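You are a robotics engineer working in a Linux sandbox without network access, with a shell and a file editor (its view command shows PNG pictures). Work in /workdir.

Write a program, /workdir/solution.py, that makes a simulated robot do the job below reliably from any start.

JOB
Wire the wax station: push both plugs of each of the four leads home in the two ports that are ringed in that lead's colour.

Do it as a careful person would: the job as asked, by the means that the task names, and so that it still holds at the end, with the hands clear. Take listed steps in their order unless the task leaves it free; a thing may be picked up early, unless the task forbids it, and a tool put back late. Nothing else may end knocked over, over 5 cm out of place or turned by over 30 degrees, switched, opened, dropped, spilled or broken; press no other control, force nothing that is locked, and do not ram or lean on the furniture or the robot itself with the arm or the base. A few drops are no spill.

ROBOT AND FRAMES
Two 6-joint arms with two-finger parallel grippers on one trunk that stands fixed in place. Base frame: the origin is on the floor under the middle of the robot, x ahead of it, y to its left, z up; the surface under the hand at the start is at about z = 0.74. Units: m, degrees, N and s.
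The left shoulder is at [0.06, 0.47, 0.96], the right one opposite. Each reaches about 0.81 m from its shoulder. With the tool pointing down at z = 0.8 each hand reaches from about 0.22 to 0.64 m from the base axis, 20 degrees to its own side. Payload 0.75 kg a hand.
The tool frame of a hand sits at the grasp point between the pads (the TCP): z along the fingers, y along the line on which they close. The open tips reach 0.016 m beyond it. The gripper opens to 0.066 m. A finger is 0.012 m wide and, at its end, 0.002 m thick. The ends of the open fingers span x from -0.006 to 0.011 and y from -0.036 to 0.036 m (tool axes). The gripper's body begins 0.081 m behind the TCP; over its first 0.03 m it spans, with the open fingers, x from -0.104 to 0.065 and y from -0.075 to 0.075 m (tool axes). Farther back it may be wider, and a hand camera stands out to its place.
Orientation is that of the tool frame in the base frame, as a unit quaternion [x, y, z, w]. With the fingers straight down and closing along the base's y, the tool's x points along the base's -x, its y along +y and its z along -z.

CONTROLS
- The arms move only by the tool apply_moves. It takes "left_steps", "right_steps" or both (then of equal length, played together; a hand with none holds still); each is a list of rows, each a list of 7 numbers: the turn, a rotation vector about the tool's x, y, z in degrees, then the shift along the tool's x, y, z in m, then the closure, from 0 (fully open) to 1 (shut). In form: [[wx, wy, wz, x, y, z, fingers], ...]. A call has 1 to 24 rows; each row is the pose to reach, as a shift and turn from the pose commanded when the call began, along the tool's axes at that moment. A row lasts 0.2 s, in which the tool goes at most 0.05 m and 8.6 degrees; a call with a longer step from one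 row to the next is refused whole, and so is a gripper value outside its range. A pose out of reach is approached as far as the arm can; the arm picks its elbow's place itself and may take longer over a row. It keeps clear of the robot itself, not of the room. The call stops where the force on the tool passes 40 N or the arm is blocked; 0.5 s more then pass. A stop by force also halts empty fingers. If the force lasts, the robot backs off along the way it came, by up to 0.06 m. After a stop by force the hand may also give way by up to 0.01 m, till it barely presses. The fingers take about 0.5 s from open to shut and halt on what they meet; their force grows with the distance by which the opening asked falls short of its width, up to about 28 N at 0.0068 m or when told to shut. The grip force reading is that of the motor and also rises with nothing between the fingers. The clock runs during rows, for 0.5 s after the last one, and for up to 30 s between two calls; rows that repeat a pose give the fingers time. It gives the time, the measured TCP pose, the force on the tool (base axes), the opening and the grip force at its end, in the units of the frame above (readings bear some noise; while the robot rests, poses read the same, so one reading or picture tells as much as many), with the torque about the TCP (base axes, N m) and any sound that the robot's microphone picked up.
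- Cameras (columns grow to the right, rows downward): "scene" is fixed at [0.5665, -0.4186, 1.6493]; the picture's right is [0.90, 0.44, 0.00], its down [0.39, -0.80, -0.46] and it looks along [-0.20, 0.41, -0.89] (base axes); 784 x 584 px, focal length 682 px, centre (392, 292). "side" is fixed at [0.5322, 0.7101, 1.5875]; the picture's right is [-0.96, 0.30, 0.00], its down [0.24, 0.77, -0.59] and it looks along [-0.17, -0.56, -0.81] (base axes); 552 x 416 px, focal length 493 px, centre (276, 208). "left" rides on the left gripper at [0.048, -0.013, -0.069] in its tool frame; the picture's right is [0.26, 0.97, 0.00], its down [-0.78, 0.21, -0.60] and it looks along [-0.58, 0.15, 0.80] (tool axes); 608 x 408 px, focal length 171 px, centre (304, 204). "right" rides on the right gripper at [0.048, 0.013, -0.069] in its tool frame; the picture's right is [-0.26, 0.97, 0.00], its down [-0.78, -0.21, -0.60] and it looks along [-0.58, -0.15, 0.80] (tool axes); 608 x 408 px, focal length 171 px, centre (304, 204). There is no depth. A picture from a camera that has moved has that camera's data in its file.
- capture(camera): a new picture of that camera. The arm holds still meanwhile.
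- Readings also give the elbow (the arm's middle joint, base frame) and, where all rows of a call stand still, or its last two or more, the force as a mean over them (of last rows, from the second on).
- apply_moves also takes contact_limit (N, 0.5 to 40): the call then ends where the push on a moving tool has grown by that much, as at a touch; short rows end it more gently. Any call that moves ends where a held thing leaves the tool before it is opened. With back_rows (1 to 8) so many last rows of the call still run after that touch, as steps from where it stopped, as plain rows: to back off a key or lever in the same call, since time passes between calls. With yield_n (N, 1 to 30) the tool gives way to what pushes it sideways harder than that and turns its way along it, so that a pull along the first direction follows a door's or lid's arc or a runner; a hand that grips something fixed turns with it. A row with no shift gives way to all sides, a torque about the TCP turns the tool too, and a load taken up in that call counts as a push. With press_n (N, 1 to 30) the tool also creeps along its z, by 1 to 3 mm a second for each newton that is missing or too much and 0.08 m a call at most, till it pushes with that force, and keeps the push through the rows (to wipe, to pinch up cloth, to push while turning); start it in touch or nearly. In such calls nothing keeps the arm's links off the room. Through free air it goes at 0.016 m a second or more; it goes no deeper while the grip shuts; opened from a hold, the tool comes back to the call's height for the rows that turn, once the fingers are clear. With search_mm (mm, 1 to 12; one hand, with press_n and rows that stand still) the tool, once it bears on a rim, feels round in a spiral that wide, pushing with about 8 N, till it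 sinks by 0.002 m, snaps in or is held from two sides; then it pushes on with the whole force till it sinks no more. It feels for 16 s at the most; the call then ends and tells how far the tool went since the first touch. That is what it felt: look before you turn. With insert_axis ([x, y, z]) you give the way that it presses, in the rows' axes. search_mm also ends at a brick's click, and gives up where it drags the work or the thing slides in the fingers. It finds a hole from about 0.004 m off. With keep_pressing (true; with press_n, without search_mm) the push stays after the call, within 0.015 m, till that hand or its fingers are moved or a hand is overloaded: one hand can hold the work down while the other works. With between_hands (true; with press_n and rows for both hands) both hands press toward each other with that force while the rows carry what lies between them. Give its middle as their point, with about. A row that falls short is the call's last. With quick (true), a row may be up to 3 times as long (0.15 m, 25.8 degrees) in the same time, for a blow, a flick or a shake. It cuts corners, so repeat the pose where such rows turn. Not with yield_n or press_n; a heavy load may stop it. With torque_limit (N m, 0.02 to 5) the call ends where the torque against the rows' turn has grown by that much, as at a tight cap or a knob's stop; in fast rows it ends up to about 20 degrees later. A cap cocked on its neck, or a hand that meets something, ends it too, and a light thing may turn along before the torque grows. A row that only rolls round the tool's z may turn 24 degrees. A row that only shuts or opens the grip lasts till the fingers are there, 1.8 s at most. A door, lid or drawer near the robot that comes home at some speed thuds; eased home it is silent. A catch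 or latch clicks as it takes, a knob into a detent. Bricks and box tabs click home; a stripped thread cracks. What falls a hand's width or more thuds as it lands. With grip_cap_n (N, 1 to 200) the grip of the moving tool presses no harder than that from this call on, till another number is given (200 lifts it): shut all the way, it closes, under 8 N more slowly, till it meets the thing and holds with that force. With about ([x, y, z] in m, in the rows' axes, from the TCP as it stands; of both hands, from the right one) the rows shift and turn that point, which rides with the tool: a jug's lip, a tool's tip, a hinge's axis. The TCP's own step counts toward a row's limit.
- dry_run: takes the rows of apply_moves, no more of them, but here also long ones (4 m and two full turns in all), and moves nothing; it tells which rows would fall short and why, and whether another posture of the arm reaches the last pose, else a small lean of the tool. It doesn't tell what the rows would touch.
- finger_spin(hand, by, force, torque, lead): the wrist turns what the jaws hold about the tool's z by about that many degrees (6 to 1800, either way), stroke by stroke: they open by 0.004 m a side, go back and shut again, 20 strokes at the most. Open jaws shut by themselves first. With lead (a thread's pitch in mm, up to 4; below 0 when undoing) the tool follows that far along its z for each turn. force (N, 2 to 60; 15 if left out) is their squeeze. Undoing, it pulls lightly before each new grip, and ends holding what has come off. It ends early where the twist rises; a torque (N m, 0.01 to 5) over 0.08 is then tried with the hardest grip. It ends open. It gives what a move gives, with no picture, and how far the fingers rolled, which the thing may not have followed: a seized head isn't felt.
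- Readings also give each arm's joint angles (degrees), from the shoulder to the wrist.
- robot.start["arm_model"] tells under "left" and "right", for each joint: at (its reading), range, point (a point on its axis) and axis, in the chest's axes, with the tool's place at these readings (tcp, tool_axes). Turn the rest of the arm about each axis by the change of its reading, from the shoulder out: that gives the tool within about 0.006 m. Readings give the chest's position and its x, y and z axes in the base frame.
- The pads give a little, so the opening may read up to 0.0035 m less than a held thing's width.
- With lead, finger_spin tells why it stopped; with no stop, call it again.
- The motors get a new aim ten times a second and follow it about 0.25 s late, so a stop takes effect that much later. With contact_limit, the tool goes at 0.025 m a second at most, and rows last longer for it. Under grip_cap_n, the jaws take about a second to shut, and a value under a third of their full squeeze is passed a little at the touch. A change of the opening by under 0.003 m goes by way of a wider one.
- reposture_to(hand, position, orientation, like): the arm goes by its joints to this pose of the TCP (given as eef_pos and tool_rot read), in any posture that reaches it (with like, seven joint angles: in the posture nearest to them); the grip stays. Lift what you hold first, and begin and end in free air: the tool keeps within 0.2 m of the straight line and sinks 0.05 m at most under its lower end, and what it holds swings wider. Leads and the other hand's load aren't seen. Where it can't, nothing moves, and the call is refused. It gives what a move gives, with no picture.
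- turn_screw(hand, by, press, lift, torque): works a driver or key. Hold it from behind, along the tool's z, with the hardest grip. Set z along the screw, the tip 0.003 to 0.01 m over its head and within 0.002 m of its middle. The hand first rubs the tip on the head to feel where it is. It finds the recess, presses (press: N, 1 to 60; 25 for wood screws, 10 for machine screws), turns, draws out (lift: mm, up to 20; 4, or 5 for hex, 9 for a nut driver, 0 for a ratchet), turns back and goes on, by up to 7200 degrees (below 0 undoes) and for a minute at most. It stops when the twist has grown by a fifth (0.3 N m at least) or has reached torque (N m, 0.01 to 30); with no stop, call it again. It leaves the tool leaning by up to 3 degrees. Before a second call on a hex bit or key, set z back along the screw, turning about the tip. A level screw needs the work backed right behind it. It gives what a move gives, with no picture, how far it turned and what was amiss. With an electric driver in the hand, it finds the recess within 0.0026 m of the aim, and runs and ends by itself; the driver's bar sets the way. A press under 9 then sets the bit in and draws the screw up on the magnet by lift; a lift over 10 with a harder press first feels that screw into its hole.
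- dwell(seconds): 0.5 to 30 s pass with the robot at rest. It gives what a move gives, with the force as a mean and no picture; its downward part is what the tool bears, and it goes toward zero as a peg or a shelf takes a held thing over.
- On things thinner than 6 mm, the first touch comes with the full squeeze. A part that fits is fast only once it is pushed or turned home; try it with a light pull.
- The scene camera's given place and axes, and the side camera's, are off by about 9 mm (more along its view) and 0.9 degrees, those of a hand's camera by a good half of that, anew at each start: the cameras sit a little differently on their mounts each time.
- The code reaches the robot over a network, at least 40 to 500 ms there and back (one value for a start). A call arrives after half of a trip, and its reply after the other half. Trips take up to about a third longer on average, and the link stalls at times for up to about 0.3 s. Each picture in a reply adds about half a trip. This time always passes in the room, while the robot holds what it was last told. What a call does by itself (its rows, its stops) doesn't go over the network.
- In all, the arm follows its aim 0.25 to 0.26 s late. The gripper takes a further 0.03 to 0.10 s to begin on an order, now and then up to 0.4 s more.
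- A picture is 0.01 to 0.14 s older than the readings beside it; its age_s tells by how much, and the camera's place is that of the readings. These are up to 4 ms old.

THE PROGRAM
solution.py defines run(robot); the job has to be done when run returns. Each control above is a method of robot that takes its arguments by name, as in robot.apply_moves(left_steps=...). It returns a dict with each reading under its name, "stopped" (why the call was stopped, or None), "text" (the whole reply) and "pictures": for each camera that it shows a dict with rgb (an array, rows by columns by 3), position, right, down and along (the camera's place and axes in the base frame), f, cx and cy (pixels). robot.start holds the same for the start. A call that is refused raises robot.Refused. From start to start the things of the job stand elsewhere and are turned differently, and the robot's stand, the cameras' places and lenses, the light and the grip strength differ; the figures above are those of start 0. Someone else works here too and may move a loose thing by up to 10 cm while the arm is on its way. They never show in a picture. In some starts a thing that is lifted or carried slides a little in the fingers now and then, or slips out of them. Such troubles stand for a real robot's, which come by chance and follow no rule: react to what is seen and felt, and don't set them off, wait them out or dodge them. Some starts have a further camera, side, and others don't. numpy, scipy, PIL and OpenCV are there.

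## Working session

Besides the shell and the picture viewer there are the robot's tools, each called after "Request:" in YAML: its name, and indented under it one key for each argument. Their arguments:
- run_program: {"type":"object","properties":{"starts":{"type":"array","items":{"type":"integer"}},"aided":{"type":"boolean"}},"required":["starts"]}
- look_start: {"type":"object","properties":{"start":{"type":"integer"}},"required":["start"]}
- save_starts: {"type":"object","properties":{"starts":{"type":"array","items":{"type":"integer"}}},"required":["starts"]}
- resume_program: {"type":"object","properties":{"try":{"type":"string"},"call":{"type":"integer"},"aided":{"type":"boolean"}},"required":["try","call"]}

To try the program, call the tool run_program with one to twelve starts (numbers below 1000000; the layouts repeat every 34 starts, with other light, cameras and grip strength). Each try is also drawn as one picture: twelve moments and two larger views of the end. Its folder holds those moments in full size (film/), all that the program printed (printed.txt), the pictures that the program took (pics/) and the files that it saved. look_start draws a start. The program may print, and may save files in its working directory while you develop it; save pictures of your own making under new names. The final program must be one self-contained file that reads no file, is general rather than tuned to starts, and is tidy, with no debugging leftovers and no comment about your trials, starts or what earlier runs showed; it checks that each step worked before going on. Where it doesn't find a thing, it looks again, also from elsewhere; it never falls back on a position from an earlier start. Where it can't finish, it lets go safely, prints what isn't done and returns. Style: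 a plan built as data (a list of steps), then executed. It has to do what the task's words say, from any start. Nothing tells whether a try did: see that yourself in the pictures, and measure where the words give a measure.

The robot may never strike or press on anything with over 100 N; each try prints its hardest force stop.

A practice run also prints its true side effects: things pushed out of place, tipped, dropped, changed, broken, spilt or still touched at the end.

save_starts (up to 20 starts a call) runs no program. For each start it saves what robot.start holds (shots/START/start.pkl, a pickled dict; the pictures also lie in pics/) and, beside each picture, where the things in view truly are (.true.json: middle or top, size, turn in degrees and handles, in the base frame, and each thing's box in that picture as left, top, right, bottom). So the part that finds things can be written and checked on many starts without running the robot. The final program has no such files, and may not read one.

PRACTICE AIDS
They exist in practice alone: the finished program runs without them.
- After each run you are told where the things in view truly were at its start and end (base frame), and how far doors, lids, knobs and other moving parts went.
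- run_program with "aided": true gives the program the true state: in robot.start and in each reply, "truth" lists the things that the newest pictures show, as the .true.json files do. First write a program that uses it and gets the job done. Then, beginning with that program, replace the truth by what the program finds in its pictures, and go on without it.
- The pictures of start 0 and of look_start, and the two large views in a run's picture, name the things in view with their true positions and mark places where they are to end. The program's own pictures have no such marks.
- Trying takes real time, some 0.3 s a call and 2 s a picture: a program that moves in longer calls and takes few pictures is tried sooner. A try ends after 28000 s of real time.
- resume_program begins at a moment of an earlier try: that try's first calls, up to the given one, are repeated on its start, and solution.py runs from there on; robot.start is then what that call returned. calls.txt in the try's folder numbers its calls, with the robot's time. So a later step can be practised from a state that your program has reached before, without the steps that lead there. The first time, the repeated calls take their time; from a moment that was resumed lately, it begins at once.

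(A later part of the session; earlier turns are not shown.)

```bash
cd /workdir && ls && wc -l src/*.py solution.py && cat dev/mk.sh && cat dev/hook.py && tail -3 /tmp/mon.txt
```

```text
dev
pics
runs
shots
solution.py
src
src_v14
start0
   154 src/10_geometry.py
   138 src/20_arm.py
   408 src/30_vision.py
   100 src/40_table.py
   204 src/50_planning.py
   436 src/60_job.py
  1516 solution.py
  2956 total
#!/bin/bash
# mk.sh [extra files]: builds solution.py with the development hook
cd /workdir; cat src/*.py "$@" dev/hook.py > solution.py; python3 -c "import solution"


# ================================================================ development only
import builtins, pickle, time, traceback, io, zlib, glob
np.set_printoptions(precision=1, suppress=True, linewidth=200)
DEV = dict(log=[], pics=0, t=0.0, snaps={}, fits=[], views={})
RESUME = None
def dbg(*a):
    with open('dbg.txt', 'a') as f: builtins.print(f"[{len(DEV['log'])} t={DEV['t']:.0f} p={DEV['pics']}]", *a, file=f)
def print(*a): builtins.print(*a); dbg('**', *a)
class Recorder:
    def __init__(s, robot): s._r = robot; s.start = robot.start; s.Refused = robot.Refused; DEV['robot'] = s
    def __getattr__(s, name):
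        def call(**kw):
            r = getattr(s._r, name)(**kw); e = dict(r); e['pictures'] = {}
            for c, p in r['pictures'].items():
                DEV['pics'] += 1; e['pictures'][c] = dict(p, rgb=cv2.imencode('.png', p['rgb'], [cv2.IMWRITE_PNG_COMPRESSION, 1])[1])
            DEV['t'] = r.get('t', DEV['t']); DEV['log'].append((name, kw, e))
            if name == 'apply_moves': DEV['last'] = r
            if r['stopped']: dbg('STOP', r['stopped'][:70])
            if r.get('heard'): dbg('HEARD', r['heard'])
            x = [l for l in r['text'].split('\n') if l and not l.startswith(('left', 'right', 'chest', 't:', 'heard', 'stop'))]
            if x and name == 'apply_moves': dbg('TEXT', x)
            return r
        return call
class _P(pickle.Pickler):
    def persistent_id(s, o):
        if isinstance(o, type) and o in (Job, Arm, Row, Table, Plug, Port, Sighting, Grip, Move, View): return ('cls', o.__name__)
        if isinstance(o, Recorder): return ('robot', 0)
        if isinstance(o, Grip) and o in GRIPS: return ('grip', GRIPS.index(o))
class _U(pickle.Unpickler):
    def persistent_load(s, p): return globals()[p[1]] if p[0] == 'cls' else DEV.get('robot') if p[0] == 'robot' else GRIPS[p[1] % len(GRIPS)]
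def thaw(b): return _U(io.BytesIO(zlib.decompress(b))).load()
def wrap(owner, name, after=None, before=None):
    f = globals()[name] if owner is None else getattr(owner, name)
    def g(*a, **k):
        if before: before(*a, **k)
        r = f(*a, **k)
        if after: after(r, *a, **k)
        return r
    g.__name__ = name
    globals().__setitem__(name, g) if owner is None else setattr(owner, name, g)
mm = lambda v: np.asarray(v) * 1000
def desc(p): return f"{p.colour[0]}{np.round(mm(p.centre)).astype(int).tolist()}{heading(p.axes[:, 0]) / DEG:.0f}{'' if p.fresh else '?'}"
def _snap(job):
    if RESUME and not DEV.get('resumed'):
        DEV['resumed'] = True; old = thaw(pickle.load(open(glob.glob(f'/workdir/runs/{RESUME[0]}*')[0] + '/log.pkl', 'rb'))['snaps'][RESUME[1]]); job.__dict__.update(old.__dict__)
    v, job.views = job.views, []; b = io.BytesIO(); _P(b).dump(job); job.views = v; DEV['snaps'][len(DEV['log'])] = zlib.compress(b.getvalue(), 1); DEV['job'] = job
wrap(Job, 'next_plan', lambda r, job: dbg('PLAN', *dict.fromkeys(s[0].__name__ for s in r), '|', *map(desc, job.table.plugs)), _snap)
wrap(Job, 'begin', None, lambda job, m: dbg(f"MOVE cost {m.cost:.2f}", desc(m.plug), f"port y {m.port.position[1]:.3f} hold", mm(m.grip.hold.centre), f"tilt {np.arcsin(m.grip.hold.axes[2, 0]) / DEG:.0f} roll {m.grip.roll / DEG:.0f} gap {m.grip.gap} seat", m.roll if m.roll is None else round(m.roll / DEG), 'tail', m.tail and desc(m.tail), 'crowd %.2f' % job.table.crowding(m.plug, m.grip.footprint, 0.0095)))
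def _cal(r, job):
    for p in job.row.ports: dbg(p.colour, mm(p.position), '%.1f' % (heading(p.axis) / DEG), len(p.sightings))
    for a in job.arms.values(): dbg(a.errors[:6] / DEG, mm(a.errors[6:9]), a.errors[9:] / DEG)
wrap(Job, 'calibrate', _cal)
wrap(Arm, 'look', lambda v, arm: DEV['views'].__setitem__(DEV['pics'], (arm.side, arm.errors.copy())))
def _fit(r, view, guess, spread, clear, starts=(0,), **k):
    DEV['fits'].append(dict(pic=DEV['pics'], colour=guess.colour, guess=(guess.centre, guess.axes), fit=(r[0].centre, r[0].axes), share=r[1], multi=len(starts) > 1))
    if len(starts) > 1: d = r[0].seen_from(guess.centre, guess.axes); dbg('  fit', mm(d.centre), f"pitch {np.arcsin(d.axes[2, 0]) / DEG:.1f} yaw {heading(d.axes[:, 0]) / DEG:.1f} share {r[1]:.2f}")
wrap(None, 'fit_plug', _fit)
wrap(None, 'ring_offset', lambda r, *a: dbg('  ring', mm(r)))
wrap(Arm, 'settle', lambda r, arm, p, R, *a, **k: dbg('  settled', mm(arm.pose()[0] - p), 'sag', arm.sag / DEG, 'q', np.round(arm.joints / DEG)))
def _adv(r, arm, p, R, on, force=0, **k):
    port = min(DEV['job'].row.ports, key=lambda q: norm(q.position - p)); F = DEV['last'][arm.name + '_force']
    if arm.hold is not None and abs(on[2]) < 0.1: h = arm.hold.moved(*arm.pose()); dbg('  feed', force * np.sign(on[0]), mm(h.centre + PLUG_HALF * h.axes[:, 0] - port.position), 'F', F)
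    else: dbg('  down', mm(arm.pose()[0] - p), 'F', F)
wrap(Arm, 'advance', _adv)
wrap(Arm, 'grip', lambda r, arm, gap: dbg('  gap %.1f' % mm(arm.gap)) if gap == 0 else 0)
wrap(Job, 'go', lambda r, job, arm, p, R, **k: dbg('  went', arm.name, np.round(mm(p)), 'off', mm(arm.pose()[0] - p)))
_run = run
def run(robot):
    t0 = time.time()
    try: _run(Recorder(robot))
    except BaseException: dbg(traceback.format_exc()); raise
    finally:
        dbg('END real %.0f cpu %.0f' % (time.time() - t0, time.process_time()))
        pickle.dump(dict(start={k: v for k, v in robot.start.items()}, **{k: DEV[k] for k in ('log', 'snaps', 'fits', 'views')}), open('log.pkl', 'wb'))
21:45:40
Mem:            3987         340        3312          13         557        3646
```

```bash
cd /workdir && cat src/10_geometry.py src/20_arm.py
```

```text
"""Wires the wax station: puts both plugs of each lead into the two ports ringed in its colour.

The hand cameras first survey the ports; the rings serve as the target on which both arms and both
cameras are calibrated.  Then, plug by plug, the table is scanned, a list of steps is planned, and
the steps are carried out and checked.  Lengths are in metres, angles in radians.
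"""
import itertools
from collections import Counter
from dataclasses import dataclass, field, replace

import cv2
import numpy as np
from scipy import ndimage
from scipy.optimize import least_squares
from scipy.spatial.transform import Rotation

X, Y, Z = np.eye(3)
DEG = np.pi / 180

# The arms: +1 stands for the left one, -1 for the right one.
NAMES = {1: "left", -1: "right"}
UPPER_ARM, FOREARM, HAND = np.array([0.05955, 0.0, 0.3]), 0.3, 0.1997
JOINT_MIN = np.array([-170, -98, 20, -120, 10, -171]) * DEG
JOINT_MAX = np.array([170, 66, 170, 120, 120, 171]) * DEG
JOINT_PLAY = np.array([0.37, 0.76, 0.6, 0.35, 0.3, 0.45]) * DEG
JOINT_STIFFNESS = np.array([85, 220, 240, 60, 130, 30.0])
FULL_GAP, OPEN_GAP, EMPTY_GAP = 0.066, 0.024, 0.003

# The things of the job.
HUES = {"red": (-14, 16), "yellow": (38, 64), "green": (112, 155), "blue": (210, 232)}
TINTS = {"red": (1, -0.5, -0.5), "yellow": (0.5, 0.5, -1), "green": (-0.5, 1, -0.5), "blue": (-1, 0, 1)}
RING_RADII = np.array([0.0089, 0.0147])
PORT_HEIGHT = 0.0455
PLUG_RADIUS, PLUG_HALF, BOOT_LENGTH = 0.0064, 0.01375, 0.010
PINS = {"red": 0.009, "yellow": 0.0127, "green": 0.009, "blue": 0.009}


class Setback(Exception):
    """A step did not turn out as planned."""


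# ---------------------------------------------------------------- geometry

def norm(v):
    return np.linalg.norm(v, axis=-1)


def unit(v):
    return v / np.maximum(norm(v), 1e-12)[..., None]


def rot(vector):
    """Rotation matrices of rotation vectors."""
    angle = norm(vector)[..., None, None] / np.pi
    skew = np.cross(np.eye(3), vector[..., None, :])
    return np.eye(3) + np.sinc(angle) * skew + 0.5 * np.sinc(angle / 2) ** 2 * skew @ skew


def about(axis, angle):
    return rot(np.asarray(angle, float)[..., None] * axis)


def apply(matrix, vector):
    return np.einsum("...ij,...j->...i", matrix, vector)


def transposed(matrix):
    return np.swapaxes(matrix, -1, -2)


def heading(axis):
    return np.arctan2(axis[..., 1], axis[..., 0])


def frame_along(axis):
    """Level axes with x heading like the given one."""
    return about(Z, heading(axis))


def attitude(yaw, tilt, roll=0.0):
    """Tool axes with the fingers down, tilted forward along the heading and rolled about it."""
    return about(Z, yaw) @ about(X, roll) @ about(Y, np.pi - np.asarray(tilt))


def shoulder(side):
    return np.array([0.06, 0.47 * side, 0.96])


def forward(side, joints):
    """Position and axes of the tool at these joint angles."""
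    q = np.moveaxis(joints, -1, 0)
    upper = about(Z, q[0]) @ about(Y, q[1])
    fore = upper @ about(Y, q[2])
    tool = fore @ about(Z, q[3]) @ about(Y, q[4]) @ about(Z, q[5])
    return shoulder(side) + upper @ UPPER_ARM + FOREARM * fore[..., 2] + HAND * tool[..., 2], tool


def inverse(side, position, axes):
    """Joint angles for a tool pose; NaN where it is out of reach."""
    wrist = position - HAND * axes[..., 2] - shoulder(side)
    upper, crank = norm(UPPER_ARM), np.arctan2(UPPER_ARM[0], UPPER_ARM[2])
    cosine = (norm(wrist) ** 2 - upper ** 2 - FOREARM ** 2) / (2 * upper * FOREARM)
    bend = np.arccos(np.where(abs(cosine) <= 1, cosine, np.nan))
    waist = np.arctan2(wrist[..., 1], wrist[..., 0])
    lean = (np.arctan2(norm(wrist[..., :2]), wrist[..., 2])
            - np.arctan2(FOREARM * np.sin(bend), upper + FOREARM * np.cos(bend)))
    m = transposed(about(Z, waist) @ about(Y, lean + bend)) @ axes
    return np.stack([waist, lean - crank, bend + crank, np.arctan2(m[..., 1, 2], m[..., 0, 2]),
                     np.arccos(np.clip(m[..., 2, 2], -1, 1)), np.arctan2(m[..., 2, 1], -m[..., 2, 0])], axis=-1)


def joint_margin(joints):
    """Least distance of any joint from the ends of its working range; negative if out of reach."""
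    return np.nan_to_num(np.minimum(joints - JOINT_MIN, JOINT_MAX - joints).min(axis=-1), nan=-1.0)


def camera_mount(side):
    """Position and axes (right, down, along) of a hand's camera in the tool frame."""
    along = unit(np.array([-0.577, 0.1528 * side, 0.8023]))
    right = unit(np.cross(along, Z))
    return np.array([0.0478, -0.0127 * side, -0.0695]), np.c_[right, np.cross(along, right), along]


def camera_pose(side, joints, errors):
    """True camera pose, given six joint offsets and six errors of the mount."""
    position, axes = forward(side, joints + errors[:6])
    place, turn = camera_mount(side)
    return position + axes @ (place + errors[6:9]), axes @ rot(errors[9:]) @ turn


def finger_points(gap, side):
    """Points along the edges of one finger, in the tool frame."""
    sections = np.array([[0.016, -0.003, 0.0085, 0.0, 0.002], [0.0, -0.009, 0.0136, 0.0017, 0.009],
                         [-0.02, -0.0166, 0.02, 0.0038, 0.02], [-0.045, -0.026, 0.028, 0.0064, 0.027],
                         [-0.08, -0.02, 0.02, 0.01, 0.027]])
    levels = np.array([16, 8, 0, -10, -20, -32, -45, -57, -68, -80]) / 1000
    z, front, back, inner, outer = (np.interp(-levels, -sections[:, 0], column) for column in sections.T)
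    return np.vstack([np.c_[x, side * (gap / 2 + y), z] for x in (front, back) for y in (inner, outer)])


def block_points(*spans):
    """Points along the edges of a block."""
    grid = np.array(list(itertools.product(*(np.linspace(a, b, int((b - a) / 0.025) + 2) for a, b in spans))))
    return grid[np.isclose(grid[..., None], spans).any(axis=-1).sum(axis=-1) >= 2]


PALM = np.vstack([block_points((-0.035, 0.025), (-0.076, 0.076), (-0.098, -0.078)),
                  block_points((0.04, 0.065), (-0.026, 0.026), (-0.092, -0.068)),
                  block_points((-0.105, -0.055), (-0.032, 0.032), (-0.135, -0.095)),
                  block_points((-0.035, 0.02), (-0.03, 0.03), (-0.2, -0.13))])


def hand_points(gap):
    return np.vstack([finger_points(gap, 1), finger_points(gap, -1), PALM])


# ---------------------------------------------------------------- the arms

def strides(side, joints):
    """Size of each step of a joint path, as a share of what one row may cover."""
    positions, axes = forward(side, joints)
    turns = Rotation.from_matrix(transposed(axes[:-1]) @ axes[1:]).magnitude()
    return np.maximum(norm(np.diff(positions, axis=0)) / 0.05, turns / (8.6 * DEG)) + 1e-9


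def resample(path, way, marks):
    return np.array([np.interp(marks, way, column) for column in path.T]).T


class Arm:
    """One arm, with its calibration and a model of its soft joints.

    Friction makes each joint trail its command by its play, against the sense of its last motion.
    What is left over is learned as the sag.
    """

    def __init__(self, robot, side):
        self.robot, self.side, self.name = robot, side, NAMES[side]
        self.errors = np.zeros(12)
        self.sense, self.sag = np.zeros(6), np.zeros(6)
        self.closure, self.hold, self.heard = 0.0, None, ""
        self.read(robot.start)
        self.aim = self.joints

    def read(self, reply):
        axes = Rotation.from_quat(reply[f"{self.name}_tool_rot"]).as_matrix()
        self.joints = inverse(self.side, np.array(reply[f"{self.name}_eef_pos"]), axes)
        self.gap = reply[f"{self.name}_finger_gap"]
        self.heard += str(reply.get("heard") or "")

    def pose(self, joints=None):
        """True tool pose at these joint readings, or at the present ones."""
        return forward(self.side, (self.joints if joints is None else joints) + self.errors[:6])

    def solve(self, position, axes):
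        """Joint readings at which the tool truly has this pose."""
        return inverse(self.side, position, axes) - self.errors[:6]

    def held(self):
        """The plug in the fingers, which has to be there still."""
        if self.gap < EMPTY_GAP:
            raise Setback("the plug slipped out")
        return self.hold.moved(*self.pose())

    def look(self):
        reply = self.robot.capture(camera=self.name)
        self.heard += str(reply.get("heard") or "")
        view = View(self, reply["pictures"][self.name])
        self.joints = view.joints
        return view

    def send(self, aims, gap=None, may_stop=False, **options):
        """Commands these joint angles in turn, while the fingers go to the gap."""
        if not np.isfinite(aims).all():
            raise Setback(f"out of the {self.name} arm's reach")
        closure = self.closure if gap is None else 1 - gap / FULL_GAP
        path = np.vstack([self.aim, aims])
        way = np.r_[0, np.cumsum(np.ceil(strides(self.side, path) / 0.95))]
        path = resample(path, way, np.arange(1, way[-1] + 1))
        closures = np.interp(np.arange(1, len(path) + 1), [0, max(len(path) - 2, 1)], [self.closure, closure])
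        for first in range(0, len(path), 24):
            part = slice(first, first + 24)
            origin, start = forward(self.side, self.aim)
            positions, axes = forward(self.side, path[part])
            turns = Rotation.from_matrix(start.T @ axes).as_rotvec(degrees=True)
            rows = np.c_[turns, (positions - origin) @ start, closures[part]]
            reply = self.robot.apply_moves(**{f"{self.name}_steps": rows.tolist()}, **options)
            self.read(reply)
            self.aim, self.closure = path[part][-1], closures[part][-1]
            if reply["stopped"]:
                self.aim, self.sag = self.joints, np.zeros(6)
                if may_stop:
                    return
                raise Setback(f"the {self.name} arm {reply['stopped']}")

    def follow(self, path, gap=None, pace=0.85, free=True, **options):
        """Moves along a joint path, leading each joint by its play. In free air it learns the sag."""
        path = np.vstack([self.joints, path])
        if not np.isfinite(path).all():
            raise Setback(f"out of the {self.name} arm's reach")
        way = np.r_[0, np.cumsum(strides(self.side, path))]
        speeds = np.r_[0.5, np.ones(max(int(way[-1] / pace - 0.7), 0)), 0.7, 0.35, 0.15, 0]
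        aims, anchor = [], self.joints
        for joints in resample(path, way, way[-1] * np.cumsum(speeds) / speeds.sum()):
            moved = abs(joints - anchor) > 0.1 * DEG
            self.sense = np.where(moved, np.sign(joints - anchor), self.sense)
            anchor = np.where(moved, joints, anchor)
            aims.append(joints + self.sense * JOINT_PLAY + self.sag)
        self.send(aims, gap, **options)
        if free:
            self.sag = self.sag + 0.6 * (path[-1] - self.joints)

    def rise(self, height, drift=0.0):
        """Moves up in the plane between the fingers, so that they pass what lies between them."""
        position, axes = self.pose()
        offset = height * unit(Z - axes[2, 1] * axes[:, 1]) + drift
        self.follow(self.solve(position + np.linspace(0, 1, 6)[1:, None] * offset, axes), pace=0.3, free=False)

    def senses(self, position, axes, onward):
        return np.sign(self.solve(position + 0.01 * onward, axes) - self.solve(position, axes))

    def settle(self, position, axes, onward, within):
        """Comes to rest at a nearby pose, every joint already leaning the way the tool goes next."""
        goal, sense = self.solve(position, axes), self.senses(position, axes, onward)
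        run_up = np.array([-0.5, -0.5, -0.3, -0.12, 0, 0, 0])[:, None] * DEG
        lean = np.array([-1, -1, 1, 1, 1, 1, 1])[:, None] * JOINT_PLAY
        for _ in range(3):
            aims = goal + sense * (run_up + lean) + self.sag
            self.send(np.vstack([(self.aim + aims[0]) / 2, aims]))
            self.sense, self.sag = sense, self.sag + 0.8 * (goal - self.joints)
            if norm(np.cross(position - self.pose()[0], onward)) < within:
                return

    def advance(self, position, axes, onward, force=0.0, rows=2):
        """Goes on to a pose and pushes there along onward, without drifting sideways; a stop ends the push."""
        goal = self.solve(position, axes)
        lever = (self.pose(goal + 1e-6 * np.eye(6))[0] - position) / 1e-6
        self.sense = self.senses(position, axes, onward)
        aim = goal + self.sag + self.sense * JOINT_PLAY * (0.7 if force else 1) + force * lever @ onward / JOINT_STIFFNESS
        shares = np.r_[np.linspace(0, 1, rows + 1)[1:], 1]
        self.send(self.aim + shares[:, None] * (aim - self.aim), may_stop=force > 0)

    def creep(self, position, axes, onward):
        """Takes a short step through free air, and learns from how it ends."""
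        self.advance(position, axes, onward)
        self.sag = self.sag + 0.5 * (self.solve(position, axes) - self.joints)

    def relax(self):
        self.send(np.tile(self.joints + self.sag, (2, 1)))

    def grip(self, gap):
        self.send(np.tile(self.aim, (3, 1)), gap)
```

```bash
cd /workdir && cat src/30_vision.py src/40_table.py
```

```text
# ---------------------------------------------------------------- seeing

def sample(image, pixels):
    return ndimage.map_coordinates(image, [pixels[..., 1], pixels[..., 0]], order=1, mode="nearest")


class View:
    """A hand camera's picture, with the joint angles at which it was taken."""

    def __init__(self, arm, picture):
        self.arm, self.gap = arm, arm.gap
        self.rgb = picture["rgb"].astype(np.float32) / 255
        self.focal, self.middle = picture["f"], np.array([picture["cx"], picture["cy"]]) - 0.5
        place, turn = camera_mount(arm.side)
        axes = np.c_[picture["right"], picture["down"], picture["along"]] @ turn.T
        self.joints = inverse(arm.side, np.array(picture["position"]) - axes @ place, axes)
        hue, saturation, value = cv2.split(cv2.cvtColor(self.rgb, cv2.COLOR_RGB2HSV))
        hue = (hue + 60) % 360 - 60
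        vivid = (saturation > 0.42) & (saturation * value > 0.12)
        self.masks = {colour: vivid & (hue > low) & (hue < high) for colour, (low, high) in HUES.items()}
        self.locate()

    def locate(self):
        self.position, self.axes = camera_pose(self.arm.side, self.joints, self.arm.errors)

    def signal(self, colour, gamma=2.2):
        return self.rgb ** gamma @ np.float32(TINTS[colour])

    def body(self, colour, clear):
        """Where a thing of this colour may be: where it shows, and less surely behind fingers and leads."""
        return np.float32(np.maximum(self.masks[colour], 0.6 * np.max([1 - clear, *self.masks.values()], axis=0)))

    def project(self, points):
        local = (points - self.position) @ self.axes
        return self.middle + self.focal * local[..., :2] / np.maximum(local[..., 2:], 1e-3)

    def clear(self, fingers=(1, -1), plugs=(), margin=2):
        """Mask of the part of the picture that these fingers and plugs do not hide."""
        position, axes = self.arm.pose(self.joints)
        mask = np.zeros(self.rgb.shape[:2], np.uint8)
        mask[1:-1, 1:-1] = 1
        solids = [position + finger_points(self.gap, side) @ axes.T for side in fingers]
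        solids += [points for points in (plug.points(PLUG_WHOLE) for plug in plugs)
                   if ((points - self.position) @ self.axes[:, 2]).min() > 0.01]
        for points in solids:
            cv2.fillConvexPoly(mask, cv2.convexHull(np.int32(np.round(self.project(points)))), 0)
        return cv2.erode(mask, np.ones((2 * margin + 1,) * 2, np.uint8))

    def local_rays(self, pixels):
        flat = (pixels - self.middle) / self.focal
        return np.concatenate([flat, np.ones_like(flat[..., :1])], axis=-1)


def ellipse_through(points):
    """Middle and the matrix that maps the unit circle onto the ellipse."""
    middle, size, angle = cv2.fitEllipse(np.float32(points))
    return np.array(middle), about(Z, angle * DEG)[:2, :2] * np.array(size) / 2


def circle(count):
    angles = np.arange(count) * 2 * np.pi / count
    return np.c_[np.cos(angles), np.sin(angles)]


def ring_edges(signal, contour):
    """Sub-pixel points on the inner and outer edge of a whole ring, or None if it is no ring."""
    middle, shape = ellipse_through(contour)
    if not 4 < min(norm(shape.T)) <= max(norm(shape.T)) < 65:
        return None
    spokes, scale = circle(24) @ shape.T, np.linspace(0.25, 1.4, 47)
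    profile = sample(signal, middle + spokes[:, None] * scale[:, None])
    profile -= np.median(profile[:, (scale > 0.72) & (scale < 0.9)].max(axis=1)) / 2
    on, rows = profile > 0, np.arange(len(spokes))
    if on[:, 0].any() or on[:, -1].any() or not on.any(axis=1).all():
        return None
    first, last = on.argmax(axis=1), len(scale) - 1 - on[:, ::-1].argmax(axis=1)
    inner, outer = (scale[k] + (scale[k + step] - scale[k]) * profile[rows, k]
                    / (profile[rows, k] - profile[rows, k + step]) for k, step in ((first, -1), (last, 1)))
    edges = middle + spokes * np.array([inner, outer])[..., None]
    middle, shape = ellipse_through(edges[1])
    rough = norm((edges[1] - middle) @ np.linalg.pinv(shape).T).std()
    ratio = inner / outer
    return edges[:, ::2] if rough < 0.025 and 0.4 < np.median(ratio) < 0.7 and ratio.std() < 0.07 else None


@dataclass(eq=False)
class Sighting:
    """A ring in one picture: rays to its inner and outer edge, in the camera's axes."""
    side: int
    joints: np.ndarray
    focal: float
    colour: str
    rays: np.ndarray

    def place(self, errors):
        """Where the ring is, going by its apparent size."""
        rim = unit(self.rays[1])
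        distance = 2 * RING_RADII[1] / norm(rim - np.roll(rim, len(rim) // 2, axis=0)).max()
        position, axes = camera_pose(self.side, self.joints, errors)
        return position + distance * axes @ unit(rim.mean(axis=0))


def find_rings(view):
    for colour, mask in view.masks.items():
        signal = view.signal(colour)
        contours, tree = cv2.findContours(np.uint8(mask), cv2.RETR_CCOMP, cv2.CHAIN_APPROX_NONE)
        for k, contour in enumerate(contours):
            has_hole = tree[0, k, 2] >= 0 and tree[0, k, 3] < 0
            edges = ring_edges(signal, contour) if has_hole and len(contour) >= 24 else None
            if edges is not None:
                yield Sighting(view.arm.side, view.joints, view.focal, colour, view.local_rays(edges))


@dataclass(eq=False)
class Port:
    """A port. Its state is "empty", "loose" or "home" as last seen, or calls for an inspection:
    at once if it is "unsure", at the end if it is "pushed"."""
    colour: str
    position: np.ndarray
    axis: np.ndarray = field(default_factory=X.copy)
    sightings: list = field(default_factory=list)
    state: str = "empty"
    snapped: bool = False

    @property
    def filled(self):
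        return self.state != "empty"

    def plug(self, depth=0.0):
        """A plug in line with the port, its front at this depth behind the face."""
        return Plug(self.colour, self.position + (depth - PLUG_HALF) * self.axis, frame_along(self.axis))

    def gauge(self, plug):
        """How deep a plug's front is behind the face, and its offset from the port's axis."""
        offset = plug.centre + PLUG_HALF * plug.axes[:, 0] - self.position
        return offset @ self.axis, offset - offset @ self.axis * self.axis


class Row:
    """The row of ports, and the calibration of the arms on their rings."""

    def __init__(self, arms):
        self.arms, self.ports, self.strays = arms, [], []
        self.table, self.inward, self.blur = 0.74, X, 0.2

    def note(self, view):
        self.strays += find_rings(view)

    def discover(self):
        """Takes the two best attested places of each colour as its ports; tells if all are found."""
        ports = []
        for colour in HUES:
            places = np.array([s.place(self.arms[s.side].errors) for s in self.strays if s.colour == colour])
            places = places.reshape(-1, 3)
            places = places[abs(places[:, 2] - self.table - PORT_HEIGHT) < 0.05]
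            for _ in range(2):
                near = norm(places[:, None] - places) < 0.05
                if near.sum(axis=1).max(initial=0) < 2:
                    return False
                ports.append(Port(colour, np.median(places[near[near.sum(axis=1).argmax()]], axis=0)))
                places = places[norm(places - ports[-1].position) > 0.08]
        self.ports = sorted(ports, key=lambda port: -port.position[1])
        return True

    def free(self, colour):
        return [port for port in self.ports if port.colour == colour and not port.filled]

    def distance(self, plug):
        """How far a plug is in front of the ports."""
        return (self.ports[0].position - plug.centre) @ self.inward

    def calibrate(self, reach=0.02):
        """Fits the ports' places and the arms' errors to the edges of all rings seen."""
        for sighting in list(self.strays):
            place = sighting.place(self.arms[sighting.side].errors)
            for port in self.ports:
                if port.colour == sighting.colour and not port.filled and norm(port.position - place) < reach:
                    port.sightings.append(sighting)
                    self.strays.remove(sighting)
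                    break
        owner, seen = zip(*[(k, s) for k, port in enumerate(self.ports) for s in port.sightings])
        owner, count = np.array(owner), len(self.ports)
        sides, joints, focal, rays = (np.array([getattr(s, name) for s in seen])
                                      for name in ("side", "joints", "focal", "rays"))
        spread = np.r_[np.array([1, 1.5, 1.5, 3, 3, 3]) * DEG, [0.004] * 3, [0.5 * DEG] * 3]

        def unpack(x):
            return dict(zip(self.arms, x[:24].reshape(2, 12))), x[24:-1].reshape(count, 4), x[-1]

        def row_yaw(places):
            return -np.arctan(np.polyfit(places[:, 1], places[:, 0], 1)[0])

        def misfit(x):
            errors, places, blur = unpack(x)
            origin, world = np.zeros((len(seen), 3)), np.zeros_like(rays)
            for side in self.arms:
                own = sides == side
                origin[own], axes = camera_pose(side, joints[own], errors[side])
                world[own] = rays[own] @ transposed(axes)[:, None]
            normal = about(Z, places[owner, 3])[:, None, None, :, 0]
            centre = (places[owner, :3] - origin)[:, None, None]
            facing = (world * normal).sum(axis=-1)
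            depth = (centre * normal).sum(axis=-1) / facing
            hits = world * depth[..., None] - centre
            radial = unit(hits - hits.mean(axis=2, keepdims=True))
            scale = focal[:, None, None] / depth * facing / norm(np.cross(np.cross(normal, radial), world))
            pixels = ((hits * radial).sum(axis=-1) - RING_RADII[:, None]) * abs(scale) + np.array([[blur], [-blur]])
            return np.r_[(pixels / (1 + (pixels / 0.8) ** 2) ** 0.25).ravel(), x[:24] / np.tile(spread, 2),
                         np.diff(places[:, 2]) / 0.0004, (places[:, 3] - row_yaw(places)) / DEG, blur / 0.3]

        start = np.r_[np.ravel([arm.errors for arm in self.arms.values()]),
                      np.ravel([[*port.position, heading(port.axis)] for port in self.ports]), self.blur]
        errors, places, self.blur = unpack(least_squares(misfit, start, x_scale="jac", ftol=1e-5, max_nfev=25).x)
        for side, arm in self.arms.items():
            arm.errors = errors[side]
        for port, place in zip(self.ports, places):
            port.position, port.axis = place[:3], about(Z, place[3])[:, 0]
        self.table, self.inward = places[:, 2].mean() - PORT_HEIGHT, about(Z, row_yaw(places))[:, 0]


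def barrel(*sections):
    """Points on circles round the x axis, each given by its place on the axis and its radius."""
    return np.vstack([np.c_[np.full(32, place), radius * circle(32)] for place, radius in sections])


PLUG_BODY = barrel((-PLUG_HALF, PLUG_RADIUS), (PLUG_HALF, PLUG_RADIUS))
PLUG_BOOT = barrel((-PLUG_HALF, 0.0045), (-PLUG_HALF - BOOT_LENGTH, 0.003))
PLUG_WHOLE = np.vstack([PLUG_BODY, PLUG_BOOT, barrel((PLUG_HALF + 0.014, 0.002))])


def outline(solid, pixels, count):
    """Evenly spaced points of a convex solid on its outline in a picture, with the outward normals."""
    corner = cv2.convexHull(np.float32(pixels), returnPoints=False)[:, 0]
    following = np.roll(corner, -1)
    sides = pixels[following] - pixels[corner]
    way = np.r_[0, np.cumsum(norm(sides))]
    edge, share = np.divmod(np.interp(np.arange(count) * way[-1] / count, way, np.arange(len(way))), 1)
    edge = edge.astype(int)
    points = solid[corner[edge]] + share[:, None] * (solid[following[edge]] - solid[corner[edge]])
    return points, unit(sides[edge][:, ::-1] * [1, -1])


def depth_inside(corners, pixels):
    """How far pixels lie inside the convex hull of corners; negative outside."""
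    hull = cv2.convexHull(np.float32(corners))
    return np.array([cv2.pointPolygonTest(hull, (float(u), float(v)), True) for u, v in pixels])


def trace(signal, pixels, normals, reach):
    """How far along each normal the signal falls most steeply, and by how much."""
    steps = np.arange(-reach - 2, reach + 2.1, 0.25)
    profile = sample(signal, pixels[:, None] + normals[:, None] * steps[:, None])
    fall = -ndimage.gaussian_filter1d(profile, 2.5, axis=1, order=1, mode="nearest") * 10
    beyond = np.roll(profile, -8, axis=1).clip(0)
    score = (fall - beyond) * (1 - 0.4 * (steps / reach) ** 2)
    peak = (fall >= np.roll(fall, 1, axis=1)) & (fall >= np.roll(fall, -1, axis=1)) & (abs(steps) <= reach)
    best = np.where(peak, score, -9).argmax(axis=1).clip(1, len(steps) - 2)
    rows = np.arange(len(pixels))
    before, top, after = (fall[rows, best + k] for k in (-1, 0, 1))
    offset = steps[best] + 0.125 * np.clip((after - before) / np.maximum(2 * top - before - after, 1e-6), -1, 1)
    return offset, np.where(peak[rows, best], top - beyond[rows, best], 0)


def robust_step(x, slope, miss, trust, reach):
    """Gauss-Newton step on edge distances in pixels, for unknowns with a standard normal prior."""
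    weight = trust / (1 + (miss / (0.3 * reach)) ** 2) ** 2
    return x + np.linalg.solve(slope * weight @ slope.T + np.eye(len(x)), slope * weight @ miss - x)


@dataclass(eq=False)
class Plug:
    """The middle of a plug's body, and its axes with x towards the pin."""
    colour: str
    centre: np.ndarray
    axes: np.ndarray
    fresh: bool = True

    def moved(self, position, axes):
        return Plug(self.colour, position + axes @ self.centre, axes @ self.axes)

    def seen_from(self, position, axes):
        return self.moved(-axes.T @ position, axes.T)

    def points(self, solid):
        return self.centre + solid @ self.axes.T

    def resembles(self, other):
        return self.colour == other.colour and norm(self.centre[:2] - other.centre[:2]) < 0.025


def fit_plug(view, guess, spread, clear, starts=((0, 0, 0, 0, 0),), reaches=(6, 4, 2.5, 2, 2)):
    """Fits a plug's outline to the clear part of a picture; gives it and the share of outline found.

    spread is the uncertainty of the guess: along its three axes, then in turn about its y and z.
    starts are the departures from the guess, in the same terms, from which the fit is tried.
    """
    signal, spread = view.signal(guess.colour, gamma=1.4), np.array(spread)

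    def place(x):
        return Plug(guess.colour, (x * spread)[:3], rot(np.r_[0, (x * spread)[3:]])).moved(guess.centre, guess.axes)

    def show(x, solid):
        return view.project(place(x).points(solid))

    def fit(x):
        for reach in reaches:
            body, boot = show(x, PLUG_BODY), show(x, PLUG_BOOT)
            (on_body, body_out), (on_boot, boot_out) = outline(PLUG_BODY, body, 64), outline(PLUG_BOOT, boot, 24)
            keep = np.r_[depth_inside(boot, show(x, on_body)) < -1.5,
                         (depth_inside(body, show(x, on_boot)) < -1.5) & (on_boot[:, 0] > PLUG_BOOT[-1, 0] + 0.001)]
            points, normals = np.r_[on_body, on_boot], np.r_[body_out, boot_out]
            keep &= sample(clear, show(x, points)) > 0
            if keep.sum() < 20:
                return -np.inf, 0.0, x
            points, normals = points[keep], normals[keep]
            offset, strength = trace(signal, show(x, points), normals, reach)
            edges, trust = show(x, points) + offset[:, None] * normals, np.clip(strength / 0.04 - 0.5, 0, 1)
            for _ in range(3):
                pixels = show(x, points)
                miss = ((edges - pixels) * normals).sum(axis=1)
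                slope = np.array([((show(x + 1e-3 * e, points) - pixels) * normals).sum(axis=1) for e in np.eye(5)])
                x = robust_step(x, slope * 1e3, miss, trust, reach)
        found = float(np.mean(trust * np.exp(-(miss / 1.2) ** 2)))
        return found - 0.004 * x @ x, found, x

    _, found, x = max((fit(np.array(start) / spread) for start in starts), key=lambda result: result[0])
    return place(x), found


def patch(along, across):
    """Points that fill a rectangle given in millimetres, on both sides of a plug's axis."""
    half = np.array(list(itertools.product(*(np.arange(a, b + 0.1, 1.5) for a, b in (along, across))))) / 1000
    return np.r_[half, half * [1, -1]]


def colour_share(view, layer, plug, points):
    """Mean of a layer of the picture over points along and beside a plug's axis, as it faces the camera."""
    axis, ray = plug.axes[..., 0], unit(plug.centre - view.position)
    side = np.cross(axis, ray)
    cap = PLUG_RADIUS * abs((axis * ray).sum(axis=-1)) / np.maximum(norm(side), 0.3)
    along = points[:, 0] + cap[..., None] * np.clip(points[:, 0] / PLUG_HALF, -1, 1) * 0.75
    places = plug.centre[..., None, :] + along[..., None] * axis[..., None, :] + points[:, 1:] * unit(side)[..., None, :]
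    return sample(layer, view.project(places)).mean(axis=-1)


PLUG_FILL = patch((-12, 12), (0.75, 5.25))[::2]
PLUG_SURROUND = [(patch((-12, 12), (7.5, 9))[::2], 0.8), (patch((16, 19), (1.5, 4.5)), 0.4),
                 (patch((-20, -15.5), (5.5, 7)), 0.3)]


def fill(view, plug, clear):
    """How much of a plug's body shows its colour; what is hidden counts in part."""
    return colour_share(view, view.body(plug.colour, clear), plug, PLUG_FILL)


def fit_raised_plug(view, guess, clear):
    """Like fit_plug, for a plug that may rest on other leads: it first tries poses far and wide."""
    own, body = cv2.blur(np.float32(view.masks[guess.colour]), (3, 3)), view.body(guess.colour, clear)
    random, size = np.random.default_rng(0), np.array([0.008, 0.008, 0.008, 0.3, 0.25])
    best, results = np.array([[0, 0, 0.008, 0, 0]]), []
    for count, shrink in ((3000, 1), (1500, 0.3), (1500, 0.12)):
        x = best[np.arange(count) % len(best)] + shrink * size * random.standard_normal((count, 5))
        x[:, 2] = np.maximum(x[:, 2], PLUG_HALF * abs(x[:, 3]) - 0.001)
        plugs = Plug(guess.colour, guess.centre + x[:, :3] @ guess.axes.T, guess.axes @ rot(np.c_[0 * x[:, 0], x[:, 3:]]))
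        score = colour_share(view, body, plugs, PLUG_FILL) + 0.2 * colour_share(view, body, plugs, patch((-22, -16), (1, 1)))
        score -= sum(weight * colour_share(view, own, plugs, points) for points, weight in PLUG_SURROUND)
        order = np.argsort(-score)[:30]
        best = x[order]
    for k in order[::5]:
        start = Plug(guess.colour, plugs.centre[k], plugs.axes[k])
        results.append(fit_plug(view, start, (0.003, 0.003, 0.003, 0.12, 0.1), clear, reaches=(4, 2.5, 2)))
    return max(results, key=lambda result: result[1])


def fit_loose_plug(view, guess, clear, **options):
    """Fits a plug at the guessed height and, if that fits poorly, raised.

    Gives a list of the fits, each with how surely it shows a plug rather than a loop of lead.
    """
    def judged(plug, share):
        return plug, share * np.clip((fill(view, plug, clear) - 0.5) / 0.35, 0, 1)

    fits = [judged(*fit_plug(view, guess, (0.004, 0.004, 0.0018, 0.06, 0.12), clear, **options))]
    if fits[0][1] < 0.8 and max(fill(view, plug, clear) for plug in (guess, fits[0][0])) > 0.6:
        plug, share = fit_raised_plug(view, guess, clear)
        fits.append(judged(plug, share - 0.08))
    return fits


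def ring_offset(view, port, clear):
    """How far a port truly lies from its reckoned place, within its face, from the arcs in view."""
    across = frame_along(port.axis)[:, 1:].T
    spokes = np.r_[circle(48), circle(48)] @ across
    radii, outward = np.repeat(RING_RADII, 48)[:, None], np.repeat([-1e-4, 1e-4], 48)[:, None]
    points = port.position + radii * spokes
    pixels = view.project(points)
    tangent = view.project(points + 1e-4 * np.cross(port.axis, spokes)) - pixels
    normals = unit(tangent[:, ::-1] * [1, -1])
    normals *= np.sign(((view.project(points + outward * spokes) - pixels) * normals).sum(axis=1))[:, None]
    offset, strength = trace(view.signal(port.colour), pixels, normals, 4)
    trust = np.clip(strength / 0.02 - 0.5, 0, 1) * (sample(clear, pixels) > 0)
    slope = np.array([((view.project(points + 0.001 * way) - pixels) * normals).sum(axis=1) for way in across])
    x = np.zeros(2)
    for reach in (8, 5, 3, 2, 2):
        x = robust_step(x, slope, offset - x @ slope, trust, reach)
    return 0.001 * x @ across


# ---------------------------------------------------------------- the table

# Where a plug lying along x shows its colour from above, and where it does not.
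PLUG_PATTERN = [(patch((-12, 12), (1.5, 4.5)), 1.0), (patch((-25, -16), (0.75, 0.75)), 0.35),
                (patch((17, 23), (1.5, 4.5)), -0.35), (patch((-12, 12), (10.5, 12)), -0.5),
                (patch((-23, -18.5), (6.5, 8)), -0.2)]


class Table:
    """What lies on the table: a map of the leads' colours from above, and the loose plugs."""
    CELL, CORNER, SHAPE = 0.0015, np.array([0.14, -0.81]), (380, 1080)

    def __init__(self, row):
        self.row, self.plugs, self.doubts = row, [], []
        self.cover = {colour: np.zeros(self.SHAPE, np.float32) for colour in HUES}

    def read(self, layer, places):
        return sample(layer, ((places[..., :2] - self.CORNER) / self.CELL)[..., ::-1])

    def blocks(self):
        """The devices, seated plugs and the robot's stand, as (origin, axes, low corner, high corner)."""
        ports = self.row.ports
        blocks = [(np.zeros(3), np.eye(3), (-0.3, -0.8, 0.7), (0.175, 0.8, 0.833))]
        blocks += [(shoulder(side), np.eye(3), (-width, -width, -0.2), (width, width, top))
                   for side in NAMES for width, top in ((0.118, -0.105), (0.07, 0.08))]
        if not ports:
            return blocks + [(np.zeros(3), np.eye(3), (0.46, -0.8, 0.7), (0.8, 0.8, 0.92))]
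        for port in ports:
            place = port.position, frame_along(port.axis)
            blocks.append((*place, (0, -0.049, -0.1), (0.12, 0.049, 0.042)))
            if min(norm(port.position - end.position) for end in (ports[0], ports[-1])) < 0.08:
                blocks.append((*place, (0.014, -0.04, -0.1), (0.12, 0.04, 0.125)))
            if port.filled:
                blocks.append((*place, (-0.05, -0.008, -0.012), (0, 0.008, 0.008)))
        return blocks

    def clearance(self, points):
        """Least distance of each set of points from all that stands fixed, the table aside."""
        least = np.inf
        for origin, axes, low, high in self.blocks():
            local = (points - origin) @ axes
            beyond = np.maximum(low - local, local - high)
            least = np.minimum(least, (norm(beyond.clip(0)) + beyond.max(axis=-1).clip(max=0)).min(axis=-1))
        return least

    def study(self, view):
        """Brings the map and the list of loose plugs up to date where the picture shows the table."""
        level = self.row.table + PLUG_RADIUS
        cells = self.CORNER + self.CELL * np.moveaxis(np.indices(self.SHAPE), 0, -1)
        near = norm(cells - view.position[:2]) < 1.1 * (view.position[2] - level)
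        points = np.c_[cells[near], np.full(near.sum(), level)]
        clear = view.clear(plugs=[port.plug() for port in self.row.ports if port.filled])
        pixels = view.project(points)
        shown = (sample(clear, pixels) > 0) & (self.clearance(points[:, None]) > 0)
        seen = np.zeros(self.SHAPE, bool)
        seen[near] = shown
        for colour, mask in view.masks.items():
            self.cover[colour][seen] = sample(np.float32(mask), pixels[shown])
        found = [pair for colour in HUES if self.row.free(colour) for pair in self.find_plugs(view, clear, colour, seen)]
        kept = [plug for plug in self.plugs
                if not sample(clear, view.project(plug.points(PLUG_WHOLE))).all()
                or not self.read(np.float32(near), plug.points(PLUG_WHOLE)).all()]
        self.plugs = []
        for plug, _ in sorted(found + [(plug, 0.65) for plug in kept], key=lambda pair: -pair[1]):
            same = [other for other in self.plugs if other.colour == plug.colour]
            apart = all(norm(other.centre - plug.centre) > (0.04 if plug in kept or other in kept else 0.012)
                        for other in same)
            if apart and len(same) < len(self.row.free(plug.colour)):
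                self.plugs.append(plug)

    def find_plugs(self, view, clear, colour, seen):
        """Plugs of one colour in the part of the map just seen, each with how sure it is."""
        own = self.cover[colour] * seen
        body = np.maximum(own, 0.7 * np.max(list(self.cover.values()), axis=0))
        thick = (cv2.blur(own, (7, 7)) > 0.72)
        labels, count = ndimage.label(thick)
        turns = about(Z, np.arange(36) * 10 * DEG)
        nudges = np.array(list(itertools.product(np.arange(-9, 10, 1.5) / 1000, repeat=2)))
        for cell in ndimage.center_of_mass(thick, labels, range(1, count + 1)):
            middles = self.CORNER + self.CELL * np.array(cell) + nudges
            score = sum(weight * self.read(body if weight > 0 else own,
                                           middles[:, None, None] + points @ transposed(turns[:, :2, :2])).mean(axis=-1)
                        for points, weight in PLUG_PATTERN)
            where, turn = np.unravel_index(score.argmax(), score.shape)
            if score.max() > 0.85:
                guess = Plug(colour, np.r_[middles[where], self.row.table + PLUG_RADIUS], turns[turn])
                fits = fit_loose_plug(view, guess, clear, reaches=(3, 2, 2))
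                plug, sureness = fits[0][0], max(sureness for _, sureness in fits)
                if sureness > min(0.42 + 0.12 * sum(plug.resembles(doubt) for doubt in self.doubts), 0.7):
                    yield plug, sureness

    def crowding(self, plug, points, own_from=0.0):
        """Share of these points, in a plug's own axes, on which leads lie; its own only so far out."""
        turn = frame_along(plug.axes[..., 0])[..., :2, :2]
        places = plug.centre[..., None, :2] + points @ transposed(turn)
        layers = [self.read(layer, places) * ((abs(points[:, 1]) >= own_from) | (colour != plug.colour))
                  for colour, layer in self.cover.items()]
        return np.max(layers, axis=0).mean(axis=-1)
```

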